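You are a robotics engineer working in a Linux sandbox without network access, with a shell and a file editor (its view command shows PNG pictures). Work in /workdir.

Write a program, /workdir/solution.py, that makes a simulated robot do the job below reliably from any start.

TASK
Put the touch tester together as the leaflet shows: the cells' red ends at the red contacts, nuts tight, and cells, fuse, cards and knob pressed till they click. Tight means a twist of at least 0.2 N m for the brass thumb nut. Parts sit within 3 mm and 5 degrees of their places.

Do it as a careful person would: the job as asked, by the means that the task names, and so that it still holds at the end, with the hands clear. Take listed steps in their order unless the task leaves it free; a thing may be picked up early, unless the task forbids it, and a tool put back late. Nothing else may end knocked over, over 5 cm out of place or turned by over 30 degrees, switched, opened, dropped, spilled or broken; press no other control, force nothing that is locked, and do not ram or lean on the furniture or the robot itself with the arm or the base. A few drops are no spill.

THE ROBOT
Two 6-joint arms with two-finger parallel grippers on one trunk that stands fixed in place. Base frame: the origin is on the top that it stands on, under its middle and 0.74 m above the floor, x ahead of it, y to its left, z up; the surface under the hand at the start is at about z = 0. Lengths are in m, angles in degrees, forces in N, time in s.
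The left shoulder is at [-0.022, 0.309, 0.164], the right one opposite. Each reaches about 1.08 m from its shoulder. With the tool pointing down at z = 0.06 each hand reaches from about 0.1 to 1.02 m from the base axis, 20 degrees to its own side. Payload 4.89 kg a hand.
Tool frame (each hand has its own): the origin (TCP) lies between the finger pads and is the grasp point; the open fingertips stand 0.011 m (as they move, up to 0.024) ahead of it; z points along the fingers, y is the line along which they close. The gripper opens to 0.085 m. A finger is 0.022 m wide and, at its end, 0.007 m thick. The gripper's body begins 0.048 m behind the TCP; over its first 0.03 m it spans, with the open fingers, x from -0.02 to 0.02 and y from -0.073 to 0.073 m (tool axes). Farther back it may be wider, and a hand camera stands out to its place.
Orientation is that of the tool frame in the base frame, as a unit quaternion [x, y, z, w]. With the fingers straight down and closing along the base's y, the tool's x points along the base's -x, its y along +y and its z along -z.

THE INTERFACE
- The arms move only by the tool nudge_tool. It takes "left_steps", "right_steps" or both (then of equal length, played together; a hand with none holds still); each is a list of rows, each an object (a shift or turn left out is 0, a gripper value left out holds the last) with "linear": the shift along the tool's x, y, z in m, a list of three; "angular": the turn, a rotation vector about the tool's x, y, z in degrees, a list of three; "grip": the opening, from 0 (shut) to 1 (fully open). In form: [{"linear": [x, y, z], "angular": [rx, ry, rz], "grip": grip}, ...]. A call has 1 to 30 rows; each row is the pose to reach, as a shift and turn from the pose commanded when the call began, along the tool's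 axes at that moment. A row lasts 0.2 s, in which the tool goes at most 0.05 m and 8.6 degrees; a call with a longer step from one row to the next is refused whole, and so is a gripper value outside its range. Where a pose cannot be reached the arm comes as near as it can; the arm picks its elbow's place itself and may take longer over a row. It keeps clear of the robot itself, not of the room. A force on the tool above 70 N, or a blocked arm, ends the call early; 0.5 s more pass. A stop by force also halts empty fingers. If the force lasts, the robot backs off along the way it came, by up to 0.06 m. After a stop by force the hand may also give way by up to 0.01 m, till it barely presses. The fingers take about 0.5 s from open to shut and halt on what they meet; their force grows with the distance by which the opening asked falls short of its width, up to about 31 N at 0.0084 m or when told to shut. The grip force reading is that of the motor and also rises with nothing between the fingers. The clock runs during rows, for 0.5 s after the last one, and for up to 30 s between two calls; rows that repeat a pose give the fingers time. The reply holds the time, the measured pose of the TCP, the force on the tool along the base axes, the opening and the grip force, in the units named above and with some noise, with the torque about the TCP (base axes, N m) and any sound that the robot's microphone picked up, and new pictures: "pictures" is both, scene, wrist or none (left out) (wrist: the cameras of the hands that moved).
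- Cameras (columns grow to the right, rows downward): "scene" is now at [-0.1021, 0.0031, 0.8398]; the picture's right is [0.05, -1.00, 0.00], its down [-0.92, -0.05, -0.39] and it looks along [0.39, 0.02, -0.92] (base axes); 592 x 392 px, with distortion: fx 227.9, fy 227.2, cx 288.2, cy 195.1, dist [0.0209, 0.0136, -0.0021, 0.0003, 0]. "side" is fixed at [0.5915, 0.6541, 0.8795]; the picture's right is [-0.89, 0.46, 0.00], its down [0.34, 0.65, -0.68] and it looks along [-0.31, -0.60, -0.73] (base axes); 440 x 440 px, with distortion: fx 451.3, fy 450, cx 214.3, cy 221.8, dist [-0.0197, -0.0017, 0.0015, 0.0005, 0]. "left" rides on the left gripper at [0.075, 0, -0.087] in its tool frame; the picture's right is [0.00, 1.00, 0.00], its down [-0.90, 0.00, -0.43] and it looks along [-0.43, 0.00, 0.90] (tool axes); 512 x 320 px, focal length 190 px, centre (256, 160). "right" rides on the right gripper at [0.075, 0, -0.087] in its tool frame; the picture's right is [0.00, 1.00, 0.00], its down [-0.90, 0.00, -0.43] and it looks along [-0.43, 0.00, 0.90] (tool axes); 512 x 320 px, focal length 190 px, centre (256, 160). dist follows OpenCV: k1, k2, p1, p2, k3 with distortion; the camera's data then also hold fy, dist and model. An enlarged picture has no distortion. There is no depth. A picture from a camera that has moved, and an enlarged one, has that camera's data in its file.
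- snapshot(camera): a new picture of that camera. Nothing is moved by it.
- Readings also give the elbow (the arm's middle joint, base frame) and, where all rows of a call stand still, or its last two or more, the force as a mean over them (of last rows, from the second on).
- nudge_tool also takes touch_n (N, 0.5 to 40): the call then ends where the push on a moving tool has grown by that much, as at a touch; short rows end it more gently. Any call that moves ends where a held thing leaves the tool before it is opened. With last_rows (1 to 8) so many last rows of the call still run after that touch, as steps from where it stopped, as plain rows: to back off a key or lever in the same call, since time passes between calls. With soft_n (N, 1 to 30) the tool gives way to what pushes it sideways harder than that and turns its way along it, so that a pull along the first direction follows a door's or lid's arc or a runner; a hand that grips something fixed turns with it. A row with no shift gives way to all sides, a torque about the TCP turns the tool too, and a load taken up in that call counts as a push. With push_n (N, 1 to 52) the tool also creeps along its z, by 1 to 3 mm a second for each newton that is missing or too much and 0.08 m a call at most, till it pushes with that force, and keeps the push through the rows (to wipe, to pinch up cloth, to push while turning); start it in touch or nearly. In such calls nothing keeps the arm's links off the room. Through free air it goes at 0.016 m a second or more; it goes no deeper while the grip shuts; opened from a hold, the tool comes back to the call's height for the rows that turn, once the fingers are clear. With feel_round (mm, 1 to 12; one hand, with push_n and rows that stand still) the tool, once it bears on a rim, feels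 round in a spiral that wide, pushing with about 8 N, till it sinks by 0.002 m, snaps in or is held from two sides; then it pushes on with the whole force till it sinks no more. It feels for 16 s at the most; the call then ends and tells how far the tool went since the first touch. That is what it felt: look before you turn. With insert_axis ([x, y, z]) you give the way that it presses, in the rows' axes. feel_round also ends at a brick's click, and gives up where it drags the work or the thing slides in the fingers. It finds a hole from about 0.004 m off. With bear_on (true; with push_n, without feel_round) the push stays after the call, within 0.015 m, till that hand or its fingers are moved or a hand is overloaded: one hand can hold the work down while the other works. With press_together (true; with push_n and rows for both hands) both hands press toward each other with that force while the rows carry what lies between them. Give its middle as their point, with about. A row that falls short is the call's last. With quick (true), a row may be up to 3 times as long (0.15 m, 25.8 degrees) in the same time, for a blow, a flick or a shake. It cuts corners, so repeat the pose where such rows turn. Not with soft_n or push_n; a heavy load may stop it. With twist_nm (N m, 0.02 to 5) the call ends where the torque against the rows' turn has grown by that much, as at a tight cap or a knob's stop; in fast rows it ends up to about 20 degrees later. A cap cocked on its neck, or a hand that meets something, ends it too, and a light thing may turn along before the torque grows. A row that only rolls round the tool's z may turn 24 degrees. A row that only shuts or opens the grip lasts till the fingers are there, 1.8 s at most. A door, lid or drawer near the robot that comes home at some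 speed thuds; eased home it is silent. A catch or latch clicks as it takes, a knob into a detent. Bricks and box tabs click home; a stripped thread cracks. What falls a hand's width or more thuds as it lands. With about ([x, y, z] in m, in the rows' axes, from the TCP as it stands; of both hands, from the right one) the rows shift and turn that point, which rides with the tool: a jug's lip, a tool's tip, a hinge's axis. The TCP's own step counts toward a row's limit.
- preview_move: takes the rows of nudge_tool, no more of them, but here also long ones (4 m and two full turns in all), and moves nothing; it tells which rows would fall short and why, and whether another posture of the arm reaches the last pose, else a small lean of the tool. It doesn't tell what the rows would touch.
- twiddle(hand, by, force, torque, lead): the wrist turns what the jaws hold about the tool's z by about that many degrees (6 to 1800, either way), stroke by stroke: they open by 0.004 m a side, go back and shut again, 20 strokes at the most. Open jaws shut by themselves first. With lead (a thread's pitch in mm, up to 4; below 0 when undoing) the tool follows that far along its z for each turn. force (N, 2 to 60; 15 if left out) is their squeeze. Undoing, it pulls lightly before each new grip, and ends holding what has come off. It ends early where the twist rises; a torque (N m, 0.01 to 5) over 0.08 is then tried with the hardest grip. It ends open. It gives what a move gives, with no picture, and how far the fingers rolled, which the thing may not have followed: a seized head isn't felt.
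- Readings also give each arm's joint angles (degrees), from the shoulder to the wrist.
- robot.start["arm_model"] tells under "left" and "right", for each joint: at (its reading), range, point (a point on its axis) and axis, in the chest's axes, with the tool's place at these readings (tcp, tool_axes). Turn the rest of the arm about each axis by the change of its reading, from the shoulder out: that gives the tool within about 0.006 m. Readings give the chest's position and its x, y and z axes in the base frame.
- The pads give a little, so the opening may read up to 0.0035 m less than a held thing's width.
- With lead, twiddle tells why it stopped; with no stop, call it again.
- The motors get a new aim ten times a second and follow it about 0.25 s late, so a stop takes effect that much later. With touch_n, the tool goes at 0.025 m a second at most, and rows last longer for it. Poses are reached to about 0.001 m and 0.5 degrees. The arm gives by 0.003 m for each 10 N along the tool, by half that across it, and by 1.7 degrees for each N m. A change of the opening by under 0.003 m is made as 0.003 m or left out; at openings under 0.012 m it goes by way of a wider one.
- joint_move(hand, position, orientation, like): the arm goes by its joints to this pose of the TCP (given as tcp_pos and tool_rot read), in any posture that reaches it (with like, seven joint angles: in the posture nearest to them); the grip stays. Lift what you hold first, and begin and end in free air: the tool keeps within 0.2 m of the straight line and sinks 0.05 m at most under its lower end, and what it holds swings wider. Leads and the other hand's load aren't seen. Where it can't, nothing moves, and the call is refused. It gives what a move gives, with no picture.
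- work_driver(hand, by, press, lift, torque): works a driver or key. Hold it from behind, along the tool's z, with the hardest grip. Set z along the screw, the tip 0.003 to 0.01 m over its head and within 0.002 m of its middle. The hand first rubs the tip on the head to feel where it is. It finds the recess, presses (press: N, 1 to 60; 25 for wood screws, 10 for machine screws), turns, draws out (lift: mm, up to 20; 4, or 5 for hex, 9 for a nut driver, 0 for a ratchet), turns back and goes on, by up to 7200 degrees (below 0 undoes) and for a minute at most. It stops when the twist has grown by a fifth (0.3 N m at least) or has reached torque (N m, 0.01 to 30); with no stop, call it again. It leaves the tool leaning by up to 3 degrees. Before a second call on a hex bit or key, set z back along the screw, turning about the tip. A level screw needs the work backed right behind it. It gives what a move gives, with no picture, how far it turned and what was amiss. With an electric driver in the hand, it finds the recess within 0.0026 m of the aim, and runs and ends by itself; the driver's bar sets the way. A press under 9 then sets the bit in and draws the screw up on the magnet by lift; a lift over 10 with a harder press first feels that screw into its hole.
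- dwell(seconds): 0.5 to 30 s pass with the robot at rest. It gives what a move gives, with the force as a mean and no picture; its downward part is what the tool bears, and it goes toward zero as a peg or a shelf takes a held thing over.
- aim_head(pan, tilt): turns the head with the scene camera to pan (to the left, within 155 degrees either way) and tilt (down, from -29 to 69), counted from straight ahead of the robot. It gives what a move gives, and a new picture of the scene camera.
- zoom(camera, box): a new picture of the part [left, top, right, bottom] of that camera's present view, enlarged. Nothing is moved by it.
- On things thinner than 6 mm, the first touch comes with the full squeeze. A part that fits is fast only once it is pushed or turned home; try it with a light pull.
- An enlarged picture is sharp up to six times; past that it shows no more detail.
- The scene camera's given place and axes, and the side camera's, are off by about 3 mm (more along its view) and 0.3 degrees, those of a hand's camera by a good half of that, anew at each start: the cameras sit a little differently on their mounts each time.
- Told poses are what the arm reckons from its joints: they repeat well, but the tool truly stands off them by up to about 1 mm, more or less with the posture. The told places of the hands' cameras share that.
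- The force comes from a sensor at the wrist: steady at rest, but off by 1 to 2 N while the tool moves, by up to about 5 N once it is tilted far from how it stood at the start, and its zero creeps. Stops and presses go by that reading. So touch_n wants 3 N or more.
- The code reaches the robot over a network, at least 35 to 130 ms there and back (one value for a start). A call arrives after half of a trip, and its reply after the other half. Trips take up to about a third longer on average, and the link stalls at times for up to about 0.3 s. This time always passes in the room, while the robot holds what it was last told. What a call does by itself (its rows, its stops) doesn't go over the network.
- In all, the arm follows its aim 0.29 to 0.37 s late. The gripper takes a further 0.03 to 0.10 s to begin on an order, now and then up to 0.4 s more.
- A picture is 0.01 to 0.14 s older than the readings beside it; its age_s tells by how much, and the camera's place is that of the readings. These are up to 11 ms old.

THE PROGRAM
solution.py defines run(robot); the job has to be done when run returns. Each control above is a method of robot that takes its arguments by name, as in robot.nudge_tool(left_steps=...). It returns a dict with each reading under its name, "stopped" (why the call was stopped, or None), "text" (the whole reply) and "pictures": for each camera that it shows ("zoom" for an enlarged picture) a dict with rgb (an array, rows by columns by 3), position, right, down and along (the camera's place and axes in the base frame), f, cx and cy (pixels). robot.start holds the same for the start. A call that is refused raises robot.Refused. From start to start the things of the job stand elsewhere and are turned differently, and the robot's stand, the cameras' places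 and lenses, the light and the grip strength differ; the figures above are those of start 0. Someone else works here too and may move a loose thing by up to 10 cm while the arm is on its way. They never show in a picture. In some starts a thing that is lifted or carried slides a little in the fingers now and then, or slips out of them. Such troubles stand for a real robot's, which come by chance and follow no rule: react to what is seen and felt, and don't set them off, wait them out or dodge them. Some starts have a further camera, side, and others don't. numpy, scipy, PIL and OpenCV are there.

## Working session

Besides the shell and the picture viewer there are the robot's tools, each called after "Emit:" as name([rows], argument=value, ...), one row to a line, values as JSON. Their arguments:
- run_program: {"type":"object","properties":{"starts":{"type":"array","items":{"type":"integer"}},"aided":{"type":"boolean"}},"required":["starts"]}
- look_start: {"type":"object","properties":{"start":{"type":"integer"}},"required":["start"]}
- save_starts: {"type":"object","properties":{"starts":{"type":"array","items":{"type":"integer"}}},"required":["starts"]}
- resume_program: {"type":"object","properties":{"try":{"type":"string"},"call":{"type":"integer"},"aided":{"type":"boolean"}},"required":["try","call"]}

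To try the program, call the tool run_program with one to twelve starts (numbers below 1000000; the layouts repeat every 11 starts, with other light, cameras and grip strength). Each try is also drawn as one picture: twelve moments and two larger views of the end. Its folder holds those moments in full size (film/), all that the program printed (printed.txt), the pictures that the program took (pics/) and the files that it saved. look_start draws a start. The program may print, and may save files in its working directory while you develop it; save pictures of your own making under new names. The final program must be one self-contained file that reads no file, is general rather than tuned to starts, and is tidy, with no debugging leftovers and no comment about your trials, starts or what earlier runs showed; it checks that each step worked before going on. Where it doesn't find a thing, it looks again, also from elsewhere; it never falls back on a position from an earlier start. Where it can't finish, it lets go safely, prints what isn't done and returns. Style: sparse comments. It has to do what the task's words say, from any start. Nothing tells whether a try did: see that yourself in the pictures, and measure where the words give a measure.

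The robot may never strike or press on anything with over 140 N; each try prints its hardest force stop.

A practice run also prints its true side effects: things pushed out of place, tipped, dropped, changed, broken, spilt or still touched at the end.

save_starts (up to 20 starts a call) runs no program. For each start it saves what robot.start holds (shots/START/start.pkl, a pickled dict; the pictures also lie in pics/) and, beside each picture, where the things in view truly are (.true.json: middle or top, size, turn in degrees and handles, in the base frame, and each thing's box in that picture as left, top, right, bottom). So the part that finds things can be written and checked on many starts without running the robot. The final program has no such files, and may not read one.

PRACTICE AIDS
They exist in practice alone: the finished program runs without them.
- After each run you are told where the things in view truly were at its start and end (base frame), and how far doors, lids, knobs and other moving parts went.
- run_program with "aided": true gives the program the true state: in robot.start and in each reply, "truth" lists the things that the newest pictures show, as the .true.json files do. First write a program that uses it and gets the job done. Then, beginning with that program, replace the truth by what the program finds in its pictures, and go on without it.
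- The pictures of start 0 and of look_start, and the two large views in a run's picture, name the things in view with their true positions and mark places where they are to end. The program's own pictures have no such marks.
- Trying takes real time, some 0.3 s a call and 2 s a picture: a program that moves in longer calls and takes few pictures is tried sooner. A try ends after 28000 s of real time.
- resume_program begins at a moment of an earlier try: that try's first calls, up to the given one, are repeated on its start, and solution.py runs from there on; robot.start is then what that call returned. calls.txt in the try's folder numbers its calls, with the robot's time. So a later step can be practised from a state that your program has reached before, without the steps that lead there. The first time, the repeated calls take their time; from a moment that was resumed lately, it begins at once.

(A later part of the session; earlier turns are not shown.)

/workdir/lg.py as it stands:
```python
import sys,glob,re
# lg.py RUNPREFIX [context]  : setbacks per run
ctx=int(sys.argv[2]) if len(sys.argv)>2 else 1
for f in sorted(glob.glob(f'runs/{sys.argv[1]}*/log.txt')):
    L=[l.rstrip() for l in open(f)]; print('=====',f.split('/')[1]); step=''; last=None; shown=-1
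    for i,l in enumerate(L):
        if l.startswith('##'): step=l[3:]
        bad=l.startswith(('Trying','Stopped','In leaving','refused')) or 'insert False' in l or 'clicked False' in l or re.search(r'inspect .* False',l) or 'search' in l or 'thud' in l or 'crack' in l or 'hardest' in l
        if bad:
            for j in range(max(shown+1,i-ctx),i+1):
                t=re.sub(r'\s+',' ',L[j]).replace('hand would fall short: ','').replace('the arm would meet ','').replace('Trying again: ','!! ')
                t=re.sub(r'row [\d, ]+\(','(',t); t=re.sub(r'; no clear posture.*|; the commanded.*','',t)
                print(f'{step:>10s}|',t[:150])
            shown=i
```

Emit:
run_program(starts=[74,75,76,77,78,79,80,81,82,83,84], aided=true)

```text
start 74: the program ran to its end; ended at 1443 s after 746 calls; force stops 0; side effects: none; picture: runs/038_start74/film.png
truly, at the start (base frame, m): touch tester chassis middle [0.229, 0.039, 0.026], turned -10.0 degrees; main board middle [0.096, -0.174, 0.02], turned 118.0 degrees; tester cover middle [0.234, 0.28, 0.014], turned -94.0 degrees; cell middle [0.401, -0.417, 0.009], turned -133.0 degrees; cell middle [0.416, -0.243, 0.009], turned 23.0 degrees; fuse middle [0.383, -0.155, 0.003], turned -159.0 degrees; brass thumb nut middle [0.243, 0.55, 0.007], turned -168.0 degrees; round knob middle [0.161, 0.482, 0.008], turned 78.0 degrees; red model card middle [0.308, -0.142, 0.026], turned -90.0 degrees; blue model card middle [0.308, -0.238, 0.026], turned -90.0 degrees; yellow model card middle [0.308, -0.206, 0.026], turned -90.0 degrees; white model card middle [0.308, -0.111, 0.026], turned -90.0 degrees; tester leaflet middle [0.56, 0.04, 0.133], turned -78.0 degrees; sealed cragfil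 carton middle [0.617, -0.385, 0.052], turned -92.0 degrees; sealed cragfil carton middle [0.621, -0.255, 0.052], turned -89.0 degrees; sealed cragfil carton middle [0.623, -0.51, 0.052], turned -88.0 degrees
truly, at the end (base frame, m): touch tester chassis middle [0.229, 0.04, 0.026], turned -11.0 degrees; main board middle [0.234, 0.069, 0.034], turned -11.0 degrees; tester cover middle [0.228, 0.039, 0.05], turned -11.0 degrees; cell middle [0.27, -0.021, 0.021], turned -11.0 degrees; cell middle [0.168, -0.002, 0.021], turned -11.0 degrees; fuse middle [0.219, -0.012, 0.021], turned -10.0 degrees; brass thumb nut middle [0.139, 0.036, 0.046], turned 77.0 degrees; brass thumb nut middle [0.312, 0.004, 0.046], turned 80.0 degrees; round knob middle [0.293, 0.058, 0.049], turned -16.0 degrees; red model card middle [0.184, 0.079, 0.041], turned -12.0 degrees; blue model card middle [0.212, 0.073, 0.041], turned -11.0 degrees; yellow model card middle [0.24, 0.068, 0.041], turned -11.0 degrees; white model card middle [0.268, 0.063, 0.041], turned -11.0 degrees; sealed ampelvo carton middle [0.619, 0.49, 0.051], turned -88.0 degrees; sealed cragfil carton middle [0.623, -0.51, 0.052], turned -88.0 degrees; sealed ampelvo carton middle [0.615, 0.615, 0.051], turned -90.0 degrees
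left 0 setbacks 1 real 1796 []

start 75: the program ran to its end; ended at 1511 s after 799 calls; force stops 0; side effects: none; picture: runs/038_start75/film.png
truly, at the start (base frame, m): touch tester chassis middle [0.257, 0.155, 0.026], turned 81.0 degrees; main board middle [0.142, -0.101, 0.026], turned -10.0 degrees; tester cover middle [0.247, 0.406, 0.014], turned -96.0 degrees; cell middle [0.126, -0.243, 0.013], turned -18.0 degrees; cell middle [0.47, -0.149, 0.009], turned 165.0 degrees; fuse middle [0.378, -0.039, 0.003], turned 79.0 degrees; brass thumb nut middle [0.217, 0.6, 0.007], turned -49.0 degrees; brass thumb nut middle [0.465, 0.462, 0.007], turned -16.0 degrees; round knob middle [0.323, 0.587, 0.008], turned -56.0 degrees; red model card middle [0.308, -0.038, 0.026], turned -84.0 degrees; blue model card middle [0.318, -0.134, 0.026], turned -84.0 degrees; yellow model card middle [0.315, -0.102, 0.026], turned -84.0 degrees; white model card middle [0.305, -0.007, 0.026], turned -84.0 degrees; sealed cragfil carton middle [0.621, -0.155, 0.052], turned -89.0 degrees; tester leaflet middle [0.559, 0.165, 0.133], turned -94.0 degrees; sealed ampelvo carton middle [0.611, 0.46, 0.051], turned -92.0 degrees
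truly, at the end (base frame, m): touch tester chassis middle [0.255, 0.156, 0.026], turned 81.0 degrees; main board middle [0.226, 0.161, 0.034], turned 81.0 degrees; tester cover middle [0.256, 0.157, 0.05], turned 81.0 degrees; cell middle [0.315, 0.199, 0.021], turned 81.0 degrees; cell middle [0.299, 0.097, 0.021], turned 81.0 degrees; fuse middle [0.307, 0.148, 0.021], turned 81.0 degrees; brass thumb nut middle [0.289, 0.24, 0.046], turned -149.0 degrees; brass thumb nut middle [0.262, 0.066, 0.046], turned -86.0 degrees; round knob middle [0.235, 0.22, 0.049], turned 164.0 degrees; red model card middle [0.218, 0.111, 0.041], turned -99.0 degrees; blue model card middle [0.223, 0.139, 0.041], turned -99.0 degrees; yellow model card middle [0.227, 0.167, 0.041], turned -99.0 degrees; white model card middle [0.231, 0.194, 0.041], turned -99.0 degrees; sealed ampelvo carton middle [0.611, 0.46, 0.051], turned -92.0 degrees; sealed ampelvo carton middle [0.619, 0.59, 0.051], turned -88.0 degrees; sealed cragfil carton middle [0.623, -0.41, 0.052], turned -88.0 degrees
left 0 setbacks 1 real 1804 []

start 76: the program ran to its end; ended at 1422 s after 828 calls; force stops 0; side effects: none; picture: runs/038_start76/film.png
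truly, at the start (base frame, m): touch tester chassis middle [0.295, -0.161, 0.026], turned -94.0 degrees; main board middle [0.069, -0.584, 0.02], turned 84.0 degrees; tester cover middle [0.224, 0.131, 0.014], turned -110.0 degrees; cell middle [0.301, -0.588, 0.009], turned -41.0 degrees; cell middle [0.471, -0.497, 0.009], turned 83.0 degrees; fuse middle [0.386, -0.306, 0.003], turned -26.0 degrees; brass thumb nut middle [0.209, 0.341, 0.007], turned -160.0 degrees; brass thumb nut middle [0.46, 0.211, 0.007], turned -62.0 degrees; round knob middle [0.168, 0.292, 0.008], turned 54.0 degrees; red model card middle [0.304, -0.35, 0.026], turned -91.0 degrees; blue model card middle [0.303, -0.446, 0.026], turned -91.0 degrees; yellow model card middle [0.304, -0.414, 0.026], turned -91.0 degrees; white model card middle [0.304, -0.319, 0.026], turned -91.0 degrees; tester leaflet middle [0.553, -0.156, 0.133], turned -79.0 degrees; sealed cragfil carton middle [0.621, -0.455, 0.052], turned -89.0 degrees; slotted card holder middle [0.304, -0.382, 0.009], turned -91.0 degrees
truly, at the end (base frame, m): touch tester chassis middle [0.293, -0.161, 0.026], turned -94.0 degrees; main board middle [0.323, -0.164, 0.034], turned -94.0 degrees; tester cover middle [0.293, -0.161, 0.05], turned -94.0 degrees; cell middle [0.245, -0.106, 0.021], turned -94.0 degrees; cell middle [0.238, -0.209, 0.021], turned -94.0 degrees; fuse middle [0.241, -0.158, 0.021], turned 86.0 degrees; brass thumb nut middle [0.279, -0.072, 0.046], turned 144.0 degrees; brass thumb nut middle [0.267, -0.248, 0.046], turned 144.0 degrees; round knob middle [0.319, -0.223, 0.049], turned 164.0 degrees; red model card middle [0.326, -0.113, 0.041], turned -94.0 degrees; blue model card middle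 [0.324, -0.141, 0.041], turned -94.0 degrees; yellow model card middle [0.322, -0.169, 0.041], turned -94.0 degrees; white model card middle [0.32, -0.197, 0.041], turned -93.0 degrees; sealed cragfil carton middle [0.617, -0.585, 0.052], turned -93.0 degrees; sealed cragfil carton middle [0.621, -0.455, 0.052], turned -89.0 degrees; slotted card holder middle [0.304, -0.383, 0.009], turned -90.0 degrees
left 0 setbacks 3 real 1740 []

start 77: the program ran to its end; ended at 1189 s after 581 calls; force stops 0; side effects: none; picture: runs/038_start77/film.png
truly, at the start (base frame, m): touch tester chassis middle [0.29, -0.072, 0.026], turned 2.0 degrees; main board middle [0.388, -0.285, 0.018], turned 83.0 degrees; tester cover middle [0.19, 0.16, 0.014], turned -80.0 degrees; cell middle [0.349, -0.478, 0.009], turned 29.0 degrees; cell middle [0.434, -0.414, 0.009], turned 166.0 degrees; fuse middle [0.158, -0.266, 0.01], turned -22.0 degrees; brass thumb nut middle [0.171, 0.34, 0.007], turned 112.0 degrees; brass thumb nut middle [0.262, 0.338, 0.007], turned 140.0 degrees; round knob middle [0.218, 0.45, 0.008], turned -176.0 degrees; red model card middle [0.308, -0.242, 0.026], turned -90.0 degrees; blue model card middle [0.308, -0.338, 0.026], turned -90.0 degrees; yellow model card middle [0.308, -0.306, 0.026], turned -90.0 degrees; white model card middle [0.308, -0.211, 0.026], turned -90.0 degrees; sealed cragfil carton middle [0.617, -0.485, 0.052], turned -92.0 degrees; sealed cragfil carton middle [0.623, -0.61, 0.052], turned -88.0 degrees; tester leaflet middle [0.583, -0.031, 0.133], turned -81.0 degrees
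truly, at the end (base frame, m): touch tester chassis middle [0.289, -0.071, 0.026], turned 2.0 degrees; main board middle [0.288, -0.041, 0.034], turned 2.0 degrees; tester cover middle [0.29, -0.071, 0.05], turned 3.0 degrees; cell middle [0.24, -0.125, 0.021], turned 2.0 degrees; fuse middle [0.292, -0.123, 0.021], turned -177.0 degrees; brass thumb nut middle [0.202, -0.095, 0.046], turned 88.0 degrees; brass thumb nut middle [0.378, -0.087, 0.046], turned 86.0 degrees; round knob middle [0.218, 0.45, 0.008], turned -176.0 degrees; red model card middle [0.308, -0.242, 0.026], turned -90.0 degrees; blue model card middle [0.308, -0.338, 0.026], turned -90.0 degrees; yellow model card middle [0.308, -0.306, 0.026], turned -90.0 degrees; white model card middle [0.308, -0.211, 0.026], turned -90.0 degrees; sealed ampelvo carton middle [0.615, 0.515, 0.051], turned -90.0 degrees; sealed cragfil carton middle [0.617, -0.485, 0.052], turned -92.0 degrees; sealed cragfil carton middle [0.623, -0.61, 0.052], turned -88.0 degrees; cell rest middle [0.253, -0.425, 0.007], turned -90.0 degrees
left 6 setbacks 1 real 1515 ['Stopped: the nut does not come tight on the cover. Not fitte']

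start 78: the program ran to its end; ended at 1367 s after 730 calls; force stops 0; side effects: none; picture: runs/038_start78/film.png
truly, at the start (base frame, m): touch tester chassis middle [0.218, 0.006, 0.026], turned -18.0 degrees; main board middle [0.04, -0.215, 0.028], turned -3.0 degrees; tester cover middle [0.218, 0.249, 0.014], turned -88.0 degrees; cell middle [0.288, -0.458, 0.009], turned -126.0 degrees; cell middle [0.345, -0.406, 0.009], turned 40.0 degrees; fuse middle [0.362, -0.248, 0.003], turned 127.0 degrees; brass thumb nut middle [0.288, 0.418, 0.007], turned -91.0 degrees; brass thumb nut middle [0.24, 0.515, 0.007], turned -4.0 degrees; round knob middle [0.349, 0.426, 0.008], turned -157.0 degrees; red model card middle [0.247, -0.183, 0.026], turned -87.0 degrees; blue model card middle [0.252, -0.278, 0.026], turned -87.0 degrees; yellow model card middle [0.25, -0.246, 0.026], turned -87.0 degrees; white model card middle [0.246, -0.151, 0.026], turned -87.0 degrees; tester leaflet middle [0.514, 0.012, 0.133], turned -104.0 degrees; sealed cragfil carton middle [0.567, -0.435, 0.052], turned -92.0 degrees; sealed cragfil carton middle [0.571, -0.305, 0.052], turned -89.0 degrees
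truly, at the end (base frame, m): touch tester chassis middle [0.218, 0.007, 0.026], turned -19.0 degrees; tester cover middle [0.218, 0.007, 0.05], turned -19.0 degrees; cell middle [0.25, -0.059, 0.021], turned -19.0 degrees; cell middle [0.152, -0.025, 0.021], turned -19.0 degrees; fuse middle [0.201, -0.042, 0.021], turned -18.0 degrees; brass thumb nut middle [0.295, -0.04, 0.046], turned -177.0 degrees; brass thumb nut middle [0.128, 0.017, 0.046], turned -131.0 degrees; round knob middle [0.285, 0.016, 0.049], turned 142.0 degrees; red model card middle [0.181, 0.051, 0.041], turned -19.0 degrees; blue model card middle [0.207, 0.042, 0.041], turned -19.0 degrees; yellow model card middle [0.234, 0.033, 0.041], turned -19.0 degrees; white model card middle [0.26, 0.024, 0.041], turned -19.0 degrees; sealed ampelvo carton middle [0.565, 0.565, 0.051], turned -90.0 degrees; sealed cragfil carton middle [0.573, -0.56, 0.052], turned -88.0 degrees; sealed ampelvo carton middle [0.569, 0.44, 0.051], turned -88.0 degrees; sealed cragfil carton middle [0.567, -0.435, 0.052], turned -92.0 degrees
left 0 setbacks 2 real 1752 []

start 79: the program ran to its end; ended at 1089 s after 446 calls; force stops 0; side effects: none; picture: runs/038_start79/film.png
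truly, at the start (base frame, m): touch tester chassis middle [0.308, 0.058, 0.026], turned -82.0 degrees; main board middle [0.083, -0.174, 0.026], turned -84.0 degrees; tester cover middle [0.309, 0.31, 0.014], turned -7.0 degrees; cell middle [0.16, -0.343, 0.009], turned 65.0 degrees; cell middle [0.254, -0.208, 0.009], turned 116.0 degrees; fuse middle [0.293, -0.132, 0.003], turned -85.0 degrees; brass thumb nut middle [0.355, 0.555, 0.007], turned 74.0 degrees; brass thumb nut middle [0.376, 0.473, 0.007], turned 126.0 degrees; round knob middle [0.199, 0.441, 0.008], turned -107.0 degrees; red model card middle [0.387, -0.147, 0.026], turned -82.0 degrees; blue model card middle [0.401, -0.242, 0.026], turned -82.0 degrees; yellow model card middle [0.396, -0.21, 0.026], turned -82.0 degrees; white model card middle [0.382, -0.116, 0.026], turned -82.0 degrees; sealed cragfil carton middle [0.621, -0.255, 0.052], turned -89.0 degrees; sealed cragfil carton middle [0.617, -0.385, 0.052], turned -93.0 degrees; sealed ampelvo carton middle [0.611, 0.36, 0.051], turned -92.0 degrees
truly, at the end (base frame, m): touch tester chassis middle [0.307, 0.059, 0.026], turned -81.0 degrees; main board middle [0.337, 0.064, 0.034], turned -81.0 degrees; tester cover middle [0.307, 0.059, 0.05], turned -81.0 degrees; cell middle [0.264, 0.0, 0.021], turned -81.0 degrees; brass thumb nut middle [0.274, 0.143, 0.046], turned -31.0 degrees; brass thumb nut middle [0.376, 0.473, 0.007], turned 126.0 degrees; round knob middle [0.199, 0.441, 0.008], turned -107.0 degrees; red model card middle [0.387, -0.147, 0.026], turned -82.0 degrees; blue model card middle [0.401, -0.242, 0.026], turned -82.0 degrees; yellow model card middle [0.396, -0.21, 0.026], turned -82.0 degrees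; white model card middle [0.382, -0.116, 0.026], turned -82.0 degrees; sealed ampelvo carton middle [0.619, 0.49, 0.051], turned -88.0 degrees; sealed cragfil carton middle [0.623, -0.51, 0.052], turned -88.0 degrees; sealed ampelvo carton middle [0.615, 0.615, 0.051], turned -90.0 degrees; sealed cragfil carton middle [0.617, -0.385, 0.052], turned -93.0 degrees; sealed ampelvo carton middle [0.611, 0.36, 0.051], turned -92.0 degrees
left 7 setbacks 1 real 1503 ['Stopped: the nut does not come tight on the cover. Not fitte']

start 80: the program ran to its end; ended at 1624 s after 932 calls; force stops 0; side effects: none; picture: runs/038_start80/film.png
truly, at the start (base frame, m): touch tester chassis middle [0.3, 0.01, 0.026], turned -91.0 degrees; main board middle [0.111, -0.165, 0.018], turned -88.0 degrees; tester cover middle [0.329, 0.267, 0.014], turned -13.0 degrees; cell middle [0.189, -0.377, 0.009], turned 67.0 degrees; cell middle [0.323, -0.445, 0.011], turned -66.0 degrees; fuse middle [0.434, -0.132, 0.003], turned 59.0 degrees; brass thumb nut middle [0.062, 0.19, 0.007], turned 105.0 degrees; brass thumb nut middle [0.22, 0.449, 0.007], turned 23.0 degrees; round knob middle [0.116, 0.317, 0.008], turned 15.0 degrees; red model card middle [0.322, -0.204, 0.026], turned -88.0 degrees; blue model card middle [0.326, -0.3, 0.026], turned -88.0 degrees; yellow model card middle [0.324, -0.268, 0.026], turned -88.0 degrees; white model card middle [0.32, -0.173, 0.026], turned -88.0 degrees; tester leaflet middle [0.574, -0.006, 0.133], turned -89.0 degrees; sealed cragfil carton middle [0.623, -0.56, 0.052], turned -88.0 degrees; sealed cragfil carton middle [0.617, -0.435, 0.052], turned -92.0 degrees
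truly, at the end (base frame, m): touch tester chassis middle [0.298, 0.011, 0.026], turned -91.0 degrees; main board middle [0.328, 0.01, 0.034], turned -91.0 degrees; tester cover middle [0.299, 0.012, 0.05], turned -91.0 degrees; cell middle [0.247, 0.064, 0.021], turned -91.0 degrees; cell middle [0.246, -0.04, 0.021], turned -91.0 degrees; fuse middle [0.247, 0.012, 0.021], turned 89.0 degrees; brass thumb nut middle [0.28, 0.1, 0.046], turned 132.0 degrees; brass thumb nut middle [0.277, -0.076, 0.046], turned 117.0 degrees; round knob middle [0.328, -0.05, 0.049], turned 164.0 degrees; red model card middle [0.329, 0.06, 0.041], turned -91.0 degrees; blue model card middle [0.329, 0.033, 0.041], turned -90.0 degrees; yellow model card middle [0.328, 0.004, 0.041], turned -90.0 degrees; white model card middle [0.328, -0.024, 0.041], turned -91.0 degrees; sealed ampelvo carton middle [0.615, 0.565, 0.051], turned -90.0 degrees; cell rest middle [0.362, -0.388, 0.007], turned -81.0 degrees; sealed cragfil carton middle [0.623, -0.56, 0.052], turned -88.0 degrees
left 0 setbacks 5 real 2076 []

start 81: the program ran to its end; ended at 1334 s after 743 calls; force stops 0; side effects: none; picture: runs/038_start81/film.png
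truly, at the start (base frame, m): touch tester chassis middle [0.306, -0.057, 0.026], turned 178.0 degrees; main board middle [0.068, -0.134, 0.028], turned -146.0 degrees; tester cover middle [0.198, 0.223, 0.014], turned -171.0 degrees; cell middle [0.303, -0.42, 0.013], turned -3.0 degrees; cell middle [0.402, -0.4, 0.009], turned 12.0 degrees; fuse middle [0.358, -0.265, 0.003], turned -152.0 degrees; brass thumb nut middle [0.194, 0.394, 0.007], turned -33.0 degrees; brass thumb nut middle [0.319, 0.423, 0.007], turned -95.0 degrees; round knob middle [0.403, 0.342, 0.008], turned 100.0 degrees; red model card middle [0.3, -0.245, 0.026], turned -94.0 degrees; blue model card middle [0.294, -0.34, 0.026], turned -94.0 degrees; yellow model card middle [0.296, -0.308, 0.026], turned -94.0 degrees; white model card middle [0.302, -0.214, 0.026], turned -94.0 degrees; tester leaflet middle [0.592, -0.062, 0.133], turned -84.0 degrees; sealed cragfil carton middle [0.621, -0.355, 0.052], turned -89.0 degrees; sealed ampelvo carton middle [0.611, 0.26, 0.051], turned -91.0 degrees
truly, at the end (base frame, m): touch tester chassis middle [0.305, -0.055, 0.026], turned 178.0 degrees; main board middle [0.303, -0.085, 0.034], turned 178.0 degrees; tester cover middle [0.304, -0.055, 0.05], turned 178.0 degrees; cell middle [0.255, -0.001, 0.021], turned 178.0 degrees; cell middle [0.359, -0.005, 0.021], turned 177.0 degrees; fuse middle [0.307, -0.003, 0.021], turned 178.0 degrees; brass thumb nut middle [0.393, -0.038, 0.046], turned -79.0 degrees; brass thumb nut middle [0.217, -0.031, 0.046], turned 160.0 degrees; round knob middle [0.243, -0.082, 0.049], turned 71.0 degrees; red model card middle [0.353, -0.087, 0.041], turned -2.0 degrees; blue model card middle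 [0.325, -0.085, 0.041], turned -2.0 degrees; yellow model card middle [0.297, -0.084, 0.041], turned -2.0 degrees; white model card middle [0.269, -0.083, 0.041], turned -2.0 degrees; sealed ampelvo carton middle [0.615, 0.515, 0.051], turned -90.0 degrees; sealed cragfil carton middle [0.617, -0.485, 0.052], turned -92.0 degrees; cell rest middle [0.287, -0.417, 0.007], turned -96.0 degrees
left 0 setbacks 1 real 1706 []

start 82: the program ran to its end; ended at 1542 s after 877 calls; force stops 0; side effects: none; picture: runs/038_start82/film.png
truly, at the start (base frame, m): touch tester chassis middle [0.175, -0.152, 0.026], turned -168.0 degrees; main board middle [0.199, -0.512, 0.031], turned 4.0 degrees; tester cover middle [0.244, 0.132, 0.014], turned -102.0 degrees; cell middle [0.231, -0.612, 0.009], turned 132.0 degrees; cell middle [0.336, -0.578, 0.009], turned 18.0 degrees; fuse middle [0.347, -0.464, 0.003], turned -13.0 degrees; brass thumb nut middle [0.071, 0.237, 0.007], turned 60.0 degrees; brass thumb nut middle [0.32, 0.313, 0.007], turned 165.0 degrees; round knob middle [0.383, 0.223, 0.008], turned 109.0 degrees; red model card middle [0.362, -0.235, 0.026], turned -88.0 degrees; blue model card middle [0.365, -0.331, 0.026], turned -88.0 degrees; yellow model card middle [0.364, -0.299, 0.026], turned -88.0 degrees; white model card middle [0.36, -0.204, 0.026], turned -88.0 degrees; tester leaflet middle [0.531, -0.146, 0.133], turned -88.0 degrees; sealed ampelvo carton middle [0.611, 0.16, 0.051], turned -91.0 degrees; slotted card holder middle [0.363, -0.268, 0.009], turned -88.0 degrees
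truly, at the end (base frame, m): touch tester chassis middle [0.174, -0.153, 0.026], turned -166.0 degrees; main board middle [0.181, -0.182, 0.034], turned -166.0 degrees; tester cover middle [0.174, -0.152, 0.05], turned -166.0 degrees; cell middle [0.111, -0.114, 0.021], turned -167.0 degrees; cell middle [0.212, -0.09, 0.021], turned -167.0 degrees; fuse middle [0.162, -0.102, 0.021], turned -166.0 degrees; brass thumb nut middle [0.255, -0.113, 0.046], turned 67.0 degrees; brass thumb nut middle [0.084, -0.154, 0.046], turned 54.0 degrees; round knob middle [0.123, -0.196, 0.049], turned 79.0 degrees; red model card middle [0.23, -0.17, 0.041], turned 13.0 degrees; blue model card middle [0.203, -0.176, 0.041], turned 14.0 degrees; yellow model card middle [0.176, -0.183, 0.041], turned 14.0 degrees; white model card middle [0.148, -0.189, 0.041], turned 14.0 degrees; sealed cragfil carton middle [0.617, -0.585, 0.052], turned -92.0 degrees; sealed cragfil carton middle [0.621, -0.455, 0.052], turned -89.0 degrees; sealed ampelvo carton middle [0.615, 0.415, 0.051], turned -90.0 degrees
left 0 setbacks 3 real 1884 []

start 83: the program ran to its end; ended at 1293 s after 708 calls; force stops 0; side effects: none; picture: runs/038_start83/film.png
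truly, at the start (base frame, m): touch tester chassis middle [0.296, -0.053, 0.026], turned -100.0 degrees; main board middle [0.087, -0.216, 0.031], turned -170.0 degrees; tester cover middle [0.329, 0.231, 0.014], turned 90.0 degrees; cell middle [0.355, -0.543, 0.009], turned -104.0 degrees; cell middle [0.428, -0.395, 0.009], turned 78.0 degrees; fuse middle [0.385, -0.245, 0.003], turned 77.0 degrees; brass thumb nut middle [0.096, 0.298, 0.007], turned 39.0 degrees; brass thumb nut middle [0.173, 0.187, 0.007], turned -100.0 degrees; round knob middle [0.192, 0.453, 0.008], turned 48.0 degrees; red model card middle [0.308, -0.242, 0.026], turned -90.0 degrees; blue model card middle [0.308, -0.338, 0.026], turned -90.0 degrees; yellow model card middle [0.308, -0.306, 0.026], turned -90.0 degrees; white model card middle [0.308, -0.211, 0.026], turned -90.0 degrees; sealed cragfil carton middle [0.623, -0.61, 0.052], turned -88.0 degrees; sealed cragfil carton middle [0.617, -0.485, 0.052], turned -92.0 degrees; tester leaflet middle [0.588, -0.051, 0.133], turned -87.0 degrees
truly, at the end (base frame, m): touch tester chassis middle [0.295, -0.053, 0.026], turned -100.0 degrees; main board middle [0.324, -0.058, 0.034], turned -99.0 degrees; tester cover middle [0.295, -0.053, 0.05], turned -100.0 degrees; cell middle [0.235, -0.095, 0.021], turned -99.0 degrees; cell middle [0.252, 0.007, 0.021], turned -100.0 degrees; fuse middle [0.243, -0.044, 0.021], turned -99.0 degrees; brass thumb nut middle [0.26, -0.136, 0.046], turned -154.0 degrees; brass thumb nut middle [0.289, 0.038, 0.046], turned -119.0 degrees; round knob middle [0.314, -0.117, 0.049], turned -48.0 degrees; red model card middle [0.332, -0.009, 0.041], turned -99.0 degrees; blue model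 card middle [0.328, -0.036, 0.041], turned -99.0 degrees; yellow model card middle [0.323, -0.064, 0.041], turned -99.0 degrees; white model card middle [0.319, -0.092, 0.041], turned -99.0 degrees; sealed ampelvo carton middle [0.615, 0.515, 0.051], turned -90.0 degrees; sealed cragfil carton middle [0.617, -0.485, 0.052], turned -92.0 degrees; sealed cragfil carton middle [0.623, -0.61, 0.052], turned -88.0 degrees
left 0 setbacks 0 real 1693 []

start 84: the program ran to its end; ended at 1756 s after 897 calls; force stops 0; side effects: pressed on bay left wall with the arm or base; picture: runs/038_start84/film.png
truly, at the start (base frame, m): touch tester chassis middle [0.22, 0.141, 0.026], turned -84.0 degrees; main board middle [0.124, -0.093, 0.025], turned -174.0 degrees; tester cover middle [0.297, 0.407, 0.014], turned 77.0 degrees; cell middle [0.11, -0.201, 0.009], turned 25.0 degrees; cell middle [0.249, -0.305, 0.009], turned -34.0 degrees; fuse middle [0.247, -0.076, 0.008], turned 0.0 degrees; brass thumb nut middle [0.257, 0.572, 0.007], turned 31.0 degrees; brass thumb nut middle [0.339, 0.57, 0.007], turned -79.0 degrees; round knob middle [0.382, 0.62, 0.008], turned 126.0 degrees; red model card middle [0.373, 0.02, 0.026], turned -90.0 degrees; blue model card middle [0.372, -0.076, 0.026], turned -90.0 degrees; yellow model card middle [0.372, -0.044, 0.026], turned -90.0 degrees; white model card middle [0.373, 0.051, 0.026], turned -90.0 degrees; tester leaflet middle [0.531, 0.162, 0.133], turned -87.0 degrees; slotted card holder middle [0.372, -0.013, 0.009], turned -90.0 degrees; sealed cragfil carton middle [0.621, -0.155, 0.052], turned -89.0 degrees
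truly, at the end (base frame, m): touch tester chassis middle [0.218, 0.143, 0.026], turned -84.0 degrees; main board middle [0.247, 0.146, 0.034], turned -84.0 degrees; tester cover middle [0.217, 0.143, 0.05], turned -84.0 degrees; cell middle [0.171, 0.086, 0.021], turned -84.0 degrees; fuse middle [0.166, 0.137, 0.021], turned 96.0 degrees; brass thumb nut middle [0.207, 0.053, 0.046], turned -104.0 degrees; brass thumb nut middle [0.189, 0.228, 0.046], turned 167.0 degrees; round knob middle [0.253, 0.086, 0.049], turned 10.0 degrees; red model card middle [0.242, 0.196, 0.041], turned -84.0 degrees; blue model card middle [0.245, 0.168, 0.041], turned -85.0 degrees; yellow model card middle [0.248, 0.14, 0.041], turned -85.0 degrees; white model card middle [0.251, 0.112, 0.041], turned -84.0 degrees; sealed ampelvo carton middle [0.611, 0.46, 0.051], turned -92.0 degrees; sealed ampelvo carton middle [0.619, 0.59, 0.051], turned -88.0 degrees; sealed cragfil carton middle [0.623, -0.41, 0.052], turned -88.0 degrees; sealed ampelvo carton middle [0.615, 0.715, 0.051], turned -90.0 degrees
left 0 setbacks 4 real 2132 []
```

```bash
cd /workdir && python lg.py 038 2 | cut -c1-190
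```

```text
===== 038_start74
     5 nut|  [337] inspect nut left True [ 9.7 275.2 0. ] [-0. 0. 5.3] err [-0.3 -0.8 0. ]
     5 nut|  plan ('direct', 'right', 'w25.4', 'g8 t15') 2s at [-2.586e+02 1.923e+02 -1.000e-01] [-0.2 0. 15.8]
     5 nut| !! there is no way to the nut.
===== 038_start75
   4 cover|  [346] inspect cover right True [ 360.2 -330.6 0. ] [-0. -0. -0.] err [ 0.2 -0.6 0. ]
   4 cover|  plan ('direct', 'right', 'w11.6', 'g0 t5') 0s at [-462.2 -180.8 -1.1] [ 0.1 -0.2 -80.7]
   4 cover| !! the cover is no longer where it was.
===== 038_start76
   0 board|  plan ('direct', 'right', 'w38.1', 'g3 t22') 0s at [ 436.1 -196.9 2.6] [-1.000e-01 -6.900e+00 1.776e+02]
   0 board|  [103] nudge_tool | stopped in (right hand): the held thing left the tool
   0 board| !! the board slipped out of the fingers.
   0 board|  (touch ['', '[ 0.2 -0.6 0.1] F [-0.3 -1.2 1.1]'] w [85.2, 0.0] )
   0 board|  [117] search board [ 52. -599. 18.] up [-0. -0. 1.] true [([52.0, -599.0, 18.0], 80.0, 0)]
    1 cell|  plan ('direct', 'right', 'w18.0', 'g0 t7') 0s at [425.6 32.8 9.8] [ 0. -0.1 52.7]
    1 cell|  [178] nudge_tool | stopped in (right hand): the held thing left the tool
    1 cell| !! the cell slipped out of the fingers.
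    1 cell|  (touch ['', '[0.2 0.2 1.7] F [-0.6 -0.8 0.8]'] w [85.2, 0.0] )
    1 cell|  [192] search cell [ 305. -588. 9.] up [-0. 0. 1.] true [([305.0, -589.0, 9.0], -41.0, 9), ([471.0, -497.0, 9.0], 83.0, 9)]
    2 cell|  plan ('stage', 'right', 'w64.2', 'g24 t8') 7s at [325.3 196.7 10. ] [-2.000e-01 -1.000e-01 1.766e+02]
    2 cell|  [252] nudge_tool | stopped in (right hand): the held thing left the tool
    2 cell| !! the cell slipped out of the fingers.
    2 cell|  (touch ['', '[-0.3 -0.2 0.4] F [ 0. -0.1 0.5]'] w [85.2, 0.0] )
    2 cell|  [266] search cell [ 471. -499. 9.] up [0. 0. 1.] true [([246.0, -106.0, 21.0], -94.0, 0), ([471.0, -499.0, 9.0], 83.0, 9)]
===== 038_start77
     6 nut|  [571] observe [-0.4 -1. 2.2] [ 0.4 1.1 -6.8]
     6 nut|  [575] twiddle | fingers rolled: 0.0 / strokes: 2 / stopped: the twist at the wrist rose to the torque asked for
     6 nut| Stopped: the nut does not come tight on the cover. Not fitted: nut, red card, blue card, yellow card, white card, knob.
===== 038_start78
   0 board|  [98] inspect board right True [ 42.6 -214.4 11.1] [ 1.1 -7.8 -2.6] err [0.2 0.3 0.9]
   0 board|  plan ('direct', 'left', 'w38.1', 'g8 t16') 0s at [-100.3 -263.8 11.1] [ 2.3 -7.5 15.2]
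   0 board| !! there is no way to the board.
   0 board|  [109] inspect board right True [ 42.6 -214.3 11.1] [ 1. -7.8 -2.7] err [0.1 0.5 0.8]
   0 board|  plan ('direct', 'left', 'w38.1', 'g29 t32') 1s at [-100.4 -263.7 11.1] [ 2.2 -7.5 15.2]
   0 board| !! there is no way to the board.
===== 038_start79
     5 nut|  [436] observe [ 0. 1. -0.] [-0.4 0.1 5.4]
     5 nut|  [440] twiddle | fingers rolled: 469.0 / strokes: 8
     5 nut| Stopped: the nut does not come tight on the cover. Not fitted: nut, nut, red card, blue card, yellow card, white card, knob.
===== 038_start80
    3 fuse| == s3 221
    3 fuse| ## 3 fuse
    3 fuse|  [227] inspect fuse right False [ 440.9 -122.3 2.3] [ 92.2 50.9 -92.2] err [ 14.6 -65.7 -0.7]
    3 fuse|  [236] inspect fuse left False [ 440.9 -122.3 2.3] [ 92.2 50.9 -92.2] err [ 14.6 -65.7 -0.7]
    3 fuse|  [251] search fuse [422. -65. 4.] up [-0.98 0.01 0.2 ] true [([421.0, -65.0, 3.0], 63.0, 90)]
     6 nut|  [487] gauge 0.42 slide [ 0. -0. -0.] [ 2.9 4.5 -1.5] err [-0.1 0.5 -0.3]
     6 nut|  [498] passed w19.5
     6 nut| !! the nut slipped out of the fingers.
     6 nut|  (touch ['[ 0.3 -0.7 0.1] F [-1.7 -1. -1.1]', '[ 41.2 188.2 84.3] F [ 0.6 -1.3 0.7]'] w [33.9, 19.1] )
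     6 nut|  [510] nudge_tool | heard: thud / stopped in (right hand): the held thing left the tool
     6 nut| !! the right arm was stopped on its way: stopped in (right hand): the held thing left the tool
     6 nut|  (touch ['[ 0.3 -0.7 0.1] F [-1.7 -1. -1.1]', '[ 41.2 188.2 84.3] F [ 0.6 -1.3 0.7]'] w [33.9, 0.0] )
     6 nut|  [570] search nut [217. 20. 46.] up [ 0. -0. 1.] true [([280.0, 99.0, 46.0], 132.0, 0), ([215.0, 20.0, 46.0], 133.0, 0)]
   11 knob| preview: left (row 7: the robot's body; short by 0.046 m and 1.0 degrees; another posture of the arm reaches the last pos
   11 knob| preview: left (row 10: the robot's body; short by 0.042 m and 0.0 degrees; another posture of the arm reaches the last p
   11 knob| !! there is no way to the knob.
   11 knob| preview: left (row 10: the robot's body; short by 0.036 m and 0.0 degrees; another posture of the arm reaches the last p
   11 knob| preview: left (row 12: the robot's body; short by 0.049 m and 0.0 degrees; another posture of the arm reaches the last p
   11 knob| !! there is no way to the knob.
   11 knob| preview: left (row 6: the robot's body; short by 0.039 m and 0.0 degrees; another posture of the arm reaches the last pos
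   11 knob| preview: left (row 7: the robot's body; short by 0.039 m and 0.0 degrees; another posture of the arm reaches the last pos
   11 knob| !! there is no way to the knob.
===== 038_start81
    1 cell|  [139] inspect cell right True [ 303.1 -419.6 13.7] [ 0. 0.2 -2.8] err [-0.3 0.4 0.7]
    1 cell|  plan ('direct', 'right', 'w18.0', 'g10 t53') 3s at [-11.5 362.5 12.6] [ -0.5 0. 179.5]
    1 cell| !! the fingers met something beside the cell.
===== 038_start82
    3 fuse|  [287] gauge 0.50 slide [ 0.1 -0.1 2.3] [ 0. -0.3 -0. ] err [-0.5 -0.8 0.1]
    3 fuse|  [291] nudge_tool | stopped in (left hand): the held thing left the tool
    3 fuse| !! the fuse slipped out of the fingers.
    3 fuse|  (touch ['[ 0.2 -0.4 8. ] F [-0.2 0.2 1.7]', '[-0. -0.1 0. ] F [ 0.2 -0.4 0.3]'] w [0.0, 27.6] )
    3 fuse|  [309] search fuse [ 163. -109. 28.] up [-0.07 1. -0.02] true [([163.0, -102.0, 26.0], 12.0, 7)]
    3 fuse|  [315] inspect fuse right True [ 166.3 -118.2 26.8] [ 24.2 -122.9 -127.9] err [ 1.3 -6.5 1. ]
    3 fuse|  plan ('stage', 'left', 'w4.6', 'g5 t34') 2s at [ -0.7 -35.6 26.4] [88.5 7.7 -8.7]
    3 fuse| !! the fingers met something beside the fuse.
    3 fuse|  [397] gauge 0.56 slide [0.6 0.4 1.4] [-0.1 0.1 0.1] err [-0.3 0.8 0.8]
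    3 fuse|  [402] nudge_tool | the left tool went since the first touch: [-0.0028, -0.0005, -0.0031] / heard: snap / stopped in (left hand): the held thing left 
    3 fuse| !! the fuse slipped out of the fingers.
    3 fuse|  (touch ['[ 0.5 -0. 8.3] F [0.1 0.1 0.4]', '[-0. 0.4 0.5] F [0.1 0.1 0. ]'] w [0.0, 27.6] )
    3 fuse|  [420] search fuse [ 160. -102. 17.] up [-0.41 0.03 0.91] true [([162.0, -102.0, 21.0], -168.0, 12)]
    3 fuse|  [426] inspect fuse right True [ 162.4 -101.9 12.1] [ 0.4 -6.2 13. ] err [-0.7 -0.1 1. ]
    3 fuse|  [448] pressed left h 0.9 clicked False
===== 038_start83
===== 038_start84
    3 fuse|  [268] inspect fuse right True [247.8 -73.5 7. ] [ 22.6 98.8 -19.1] err [0.5 1.2 0.2]
    3 fuse|  plan ('pass', 'right', 'w19.0', 'g0 t91') 15s at [217. 5.1 6.8] [-50.6 90.7 41.7]
    3 fuse| !! the fingers met something beside the fuse.
    3 fuse|  [299] inspect fuse right True [248.1 -74.3 7.3] [ 20.3 98.4 -16.3] err [1.2 0.9 1.5]
    3 fuse|  plan ('pass', 'right', 'w19.0', 'g0 t92') 9s at [217.9 5.4 7. ] [-52.4 89.4 44.8]
    3 fuse| !! the fingers met something beside the fuse.
10 white card| == s10 728
10 white card| ## 10 white card
10 white card|  [737] inspect white card right False [-120.4 -72. 15. ] [60.9 80.9 80.9] err [-472.2 -118.1 -11. ]
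10 white card|  [737] inspect white card left False [-120.4 -72. 15. ] [60.9 80.9 80.9] err [-472.2 -118.1 -11. ]
10 white card|  [745] nudge_tool | the right upper arm leant on something, up to 337 N / hardest press of base, trunk or arm so far: 311 N / stops so far: 1 / stoppe
10 white card| !! the right arm was stopped on its way: stopped in (right hand): the arm was blocked (upper arm on something outside)
10 white card|  [746] dwell | hardest press of base, trunk or arm so far: 311 N / stops so far: 1
10 white card|  [747] dwell | hardest press of base, trunk or arm so far: 311 N / stops so far: 1
10 white card|  (touch ['[ 0.9 -0.5 -0.3] F [ 0.4 -0.4 0.3]', '[-0.6 -0.4 -0.1] F [-0.6 -0.1 0.3]'] w [0.0, 28.0] )
10 white card|  [749] nudge_tool | the right upper arm leant on something, up to 62 N / hardest press of base, trunk or arm so far: 311 N / stops so far: 2 / stopped
10 white card| !! the right arm was stopped on its way: stopped in (right hand): the arm was blocked (upper arm on something outside)
10 white card|  [750] dwell | hardest press of base, trunk or arm so far: 311 N / stops so far: 2
10 white card|  [751] dwell | hardest press of base, trunk or arm so far: 311 N / stops so far: 2
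10 white card|  (touch ['[ 0.9 -0.5 -0.3] F [ 0.4 -0.4 0.3]', '[-0.6 -0.4 -0.1] F [-0.6 -0.1 0.3]'] w [0.0, 28.0] )
10 white card|  [753] nudge_tool | hardest press of base, trunk or arm so far: 311 N / stops so far: 2
10 white card|  [754] nudge_tool | hardest press of base, trunk or arm so far: 311 N / stops so far: 2
10 white card|  [755] nudge_tool | hardest press of base, trunk or arm so far: 311 N / stops so far: 2
10 white card|  [757] nudge_tool | hardest press of base, trunk or arm so far: 311 N / stops so far: 2
10 white card|  [763] nudge_tool | hardest press of base, trunk or arm so far: 311 N / stops so far: 2
10 white card|  [769] nudge_tool | hardest press of base, trunk or arm so far: 311 N / stops so far: 2
10 white card|  [770] nudge_tool | hardest press of base, trunk or arm so far: 311 N / stops so far: 2
10 white card|  [776] nudge_tool | hardest press of base, trunk or arm so far: 311 N / stops so far: 2
10 white card|  [782] nudge_tool | hardest press of base, trunk or arm so far: 311 N / stops so far: 2
10 white card|  [784] nudge_tool | hardest press of base, trunk or arm so far: 311 N / stops so far: 2
10 white card|  [785] nudge_tool | hardest press of base, trunk or arm so far: 311 N / stops so far: 2
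10 white card|  [791] nudge_tool | hardest press of base, trunk or arm so far: 311 N / stops so far: 2
10 white card|  [797] nudge_tool | hardest press of base, trunk or arm so far: 311 N / stops so far: 2
10 white card|  [798] nudge_tool | hardest press of base, trunk or arm so far: 311 N / stops so far: 2
10 white card|  [802] search white card [372. 54. 27.] up [0. 0. 1.] true [([372.0, 52.0, 26.0], -90.0, 1)]
10 white card|  [804] nudge_tool | hardest press of base, trunk or arm so far: 311 N / stops so far: 2
10 white card|  [806] nudge_tool | hardest press of base, trunk or arm so far: 311 N / stops so far: 2
10 white card|  [809] nudge_tool | hardest press of base, trunk or arm so far: 311 N / stops so far: 2
10 white card|  [810] nudge_tool | hardest press of base, trunk or arm so far: 311 N / stops so far: 2
10 white card|  [811] inspect white card left True [371.9 51.8 4.8] [ 0. 0. -90.] err [-0.1 -0.2 -0.2]
10 white card|  plan ('direct', 'left', 'w8.1', 'g0 t1') 0s at [106.8 145.5 4.9] [-0.1 0.1 -5.8]
10 white card|  [812] nudge_tool | hardest press of base, trunk or arm so far: 311 N / stops so far: 2
10 white card|  [814] nudge_tool | hardest press of base, trunk or arm so far: 311 N / stops so far: 2
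10 white card|  [816] nudge_tool | hardest press of base, trunk or arm so far: 311 N / stops so far: 2
10 white card|  [817] nudge_tool | hardest press of base, trunk or arm so far: 311 N / stops so far: 2
10 white card|  [818] nudge_tool | hardest press of base, trunk or arm so far: 311 N / stops so far: 2
10 white card|  [819] nudge_tool | hardest press of base, trunk or arm so far: 311 N / stops so far: 2
10 white card|  [820] nudge_tool | hardest press of base, trunk or arm so far: 311 N / stops so far: 2
10 white card|  [820] took left w8.1/8.0 lean 0 c1
10 white card|  [822] nudge_tool | hardest press of base, trunk or arm so far: 311 N / stops so far: 2
10 white card|  [825] nudge_tool | hardest press of base, trunk or arm so far: 311 N / stops so far: 2
10 white card|  [828] nudge_tool | hardest press of base, trunk or arm so far: 311 N / stops so far: 2
10 white card|  [829] nudge_tool | hardest press of base, trunk or arm so far: 311 N / stops so far: 2
10 white card|  [830] gauge 0.78 slide [ 0.1 -0. 1.7] [ 0. -0.1 -0. ] err [ 0.1 -0.2 1.9]
10 white card|  [831] nudge_tool | hardest press of base, trunk or arm so far: 311 N / stops so far: 2
10 white card|  [832] nudge_tool | hardest press of base, trunk or arm so far: 311 N / stops so far: 2
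10 white card|  [833] nudge_tool | hardest press of base, trunk or arm so far: 311 N / stops so far: 2
10 white card|  [834] nudge_tool | heard: snap / hardest press of base, trunk or arm so far: 311 N / stops so far: 2
10 white card|  [834] insert True touch [ 0.3 -0.3 1.7] F [ 0.9 -0.6 0.9] end [ 0.3 -0.3 1.7] F [ 0.9 -0.6 0.9] heard: snap
10 white card|  [835] nudge_tool | hardest press of base, trunk or arm so far: 311 N / stops so far: 2
10 white card|  [836] nudge_tool | hardest press of base, trunk or arm so far: 311 N / stops so far: 2
10 white card|  [837] nudge_tool | hardest press of base, trunk or arm so far: 311 N / stops so far: 2
10 white card|  [839] nudge_tool | hardest press of base, trunk or arm so far: 311 N / stops so far: 2
10 white card|  [841] nudge_tool | hardest press of base, trunk or arm so far: 311 N / stops so far: 2
10 white card|  [842] nudge_tool | hardest press of base, trunk or arm so far: 311 N / stops so far: 2
10 white card|  [843] nudge_tool | hardest press of base, trunk or arm so far: 311 N / stops so far: 2
10 white card|  [844] nudge_tool | hardest press of base, trunk or arm so far: 311 N / stops so far: 2
10 white card|  [845] nudge_tool | hardest press of base, trunk or arm so far: 311 N / stops so far: 2
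10 white card|  [846] nudge_tool | hardest press of base, trunk or arm so far: 311 N / stops so far: 2
10 white card|  [847] nudge_tool | hardest press of base, trunk or arm so far: 311 N / stops so far: 2
   11 knob| == s11 847
   11 knob| ## 11 knob
   11 knob|  [849] nudge_tool | hardest press of base, trunk or arm so far: 311 N / stops so far: 2
   11 knob|  [850] nudge_tool | hardest press of base, trunk or arm so far: 311 N / stops so far: 2
   11 knob|  [853] nudge_tool | hardest press of base, trunk or arm so far: 311 N / stops so far: 2
   11 knob|  [854] inspect knob left True [382.3 619.5 0. ] [-0. -0. 12.1] err [ 0.3 -0.5 0. ]
   11 knob|  plan ('direct', 'left', 'w21.7', 'g0 t0') 0s at [-4.569e+02 2.128e+02 4.000e-01] [-0.1 0.1 96.3]
   11 knob|  [855] nudge_tool | hardest press of base, trunk or arm so far: 311 N / stops so far: 2
   11 knob|  [857] nudge_tool | hardest press of base, trunk or arm so far: 311 N / stops so far: 2
   11 knob|  [859] nudge_tool | hardest press of base, trunk or arm so far: 311 N / stops so far: 2
   11 knob|  [860] nudge_tool | hardest press of base, trunk or arm so far: 311 N / stops so far: 2
   11 knob|  [861] nudge_tool | hardest press of base, trunk or arm so far: 311 N / stops so far: 2
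   11 knob|  [862] nudge_tool | hardest press of base, trunk or arm so far: 311 N / stops so far: 2
   11 knob|  [863] nudge_tool | hardest press of base, trunk or arm so far: 311 N / stops so far: 2
   11 knob|  [863] took left w21.7/21.6 lean 0 c0
   11 knob|  [865] nudge_tool | hardest press of base, trunk or arm so far: 311 N / stops so far: 2
   11 knob|  [866] nudge_tool | hardest press of base, trunk or arm so far: 311 N / stops so far: 2
   11 knob|  [869] nudge_tool | hardest press of base, trunk or arm so far: 311 N / stops so far: 2
   11 knob|  [872] nudge_tool | hardest press of base, trunk or arm so far: 311 N / stops so far: 2
   11 knob|  [873] nudge_tool | hardest press of base, trunk or arm so far: 311 N / stops so far: 2
   11 knob|  [874] gauge 0.82 slide [-0.2 0. 1. ] [-0. -0.2 -0. ] err [ 0.8 -0.5 -0.1]
   11 knob|  [875] nudge_tool | hardest press of base, trunk or arm so far: 311 N / stops so far: 2
   11 knob|  [876] nudge_tool | hardest press of base, trunk or arm so far: 311 N / stops so far: 2
   11 knob|  [877] nudge_tool | hardest press of base, trunk or arm so far: 311 N / stops so far: 2
   11 knob|  [878] nudge_tool | hardest press of base, trunk or arm so far: 311 N / stops so far: 2
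   11 knob|  [879] nudge_tool | the left tool went since the first touch: [0.0013, -0.0016, -0.011] / heard: snap / hardest press of base, trunk or arm so far: 31
   11 knob|  [879] insert True touch [ 0.4 0.4 10.6] F [ 0.2 -0.4 1. ] end [ 1.8 -1.7 -0.4] F [-0.5 0.8 7.7] heard: snap
   11 knob|  [880] nudge_tool | hardest press of base, trunk or arm so far: 311 N / stops so far: 2
   11 knob|  [881] nudge_tool | hardest press of base, trunk or arm so far: 311 N / stops so far: 2
   11 knob|  [882] nudge_tool | hardest press of base, trunk or arm so far: 311 N / stops so far: 2
   11 knob|  [884] nudge_tool | hardest press of base, trunk or arm so far: 311 N / stops so far: 2
   11 knob|  [886] nudge_tool | hardest press of base, trunk or arm so far: 311 N / stops so far: 2
   11 knob|  [887] nudge_tool | hardest press of base, trunk or arm so far: 311 N / stops so far: 2
   11 knob|  [888] nudge_tool | hardest press of base, trunk or arm so far: 311 N / stops so far: 2
   11 knob|  [889] nudge_tool | hardest press of base, trunk or arm so far: 311 N / stops so far: 2
   11 knob|  [890] nudge_tool | hardest press of base, trunk or arm so far: 311 N / stops so far: 2
   11 knob|  [891] nudge_tool | hardest press of base, trunk or arm so far: 311 N / stops so far: 2
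   11 knob|  [892] nudge_tool | hardest press of base, trunk or arm so far: 311 N / stops so far: 2
   11 knob|  [892] pressed left h -0.2 clicked True
   11 knob| == s12 892
   11 knob|  [893] dwell | hardest press of base, trunk or arm so far: 311 N / stops so far: 2
   11 knob|  [894] dwell | hardest press of base, trunk or arm so far: 311 N / stops so far: 2
   11 knob|  (touch ['[-0.9 -0.6 -0.2] F [-0.1 -0.3 0.2]', '[-0.6 -0.4 -0.1] F [-0.6 -0.1 0.3]'] w [0.0, 28.0] )
   11 knob|  [896] nudge_tool | hardest press of base, trunk or arm so far: 311 N / stops so far: 2
   11 knob|  [897] nudge_tool | hardest press of base, trunk or arm so far: 311 N / stops so far: 2
```

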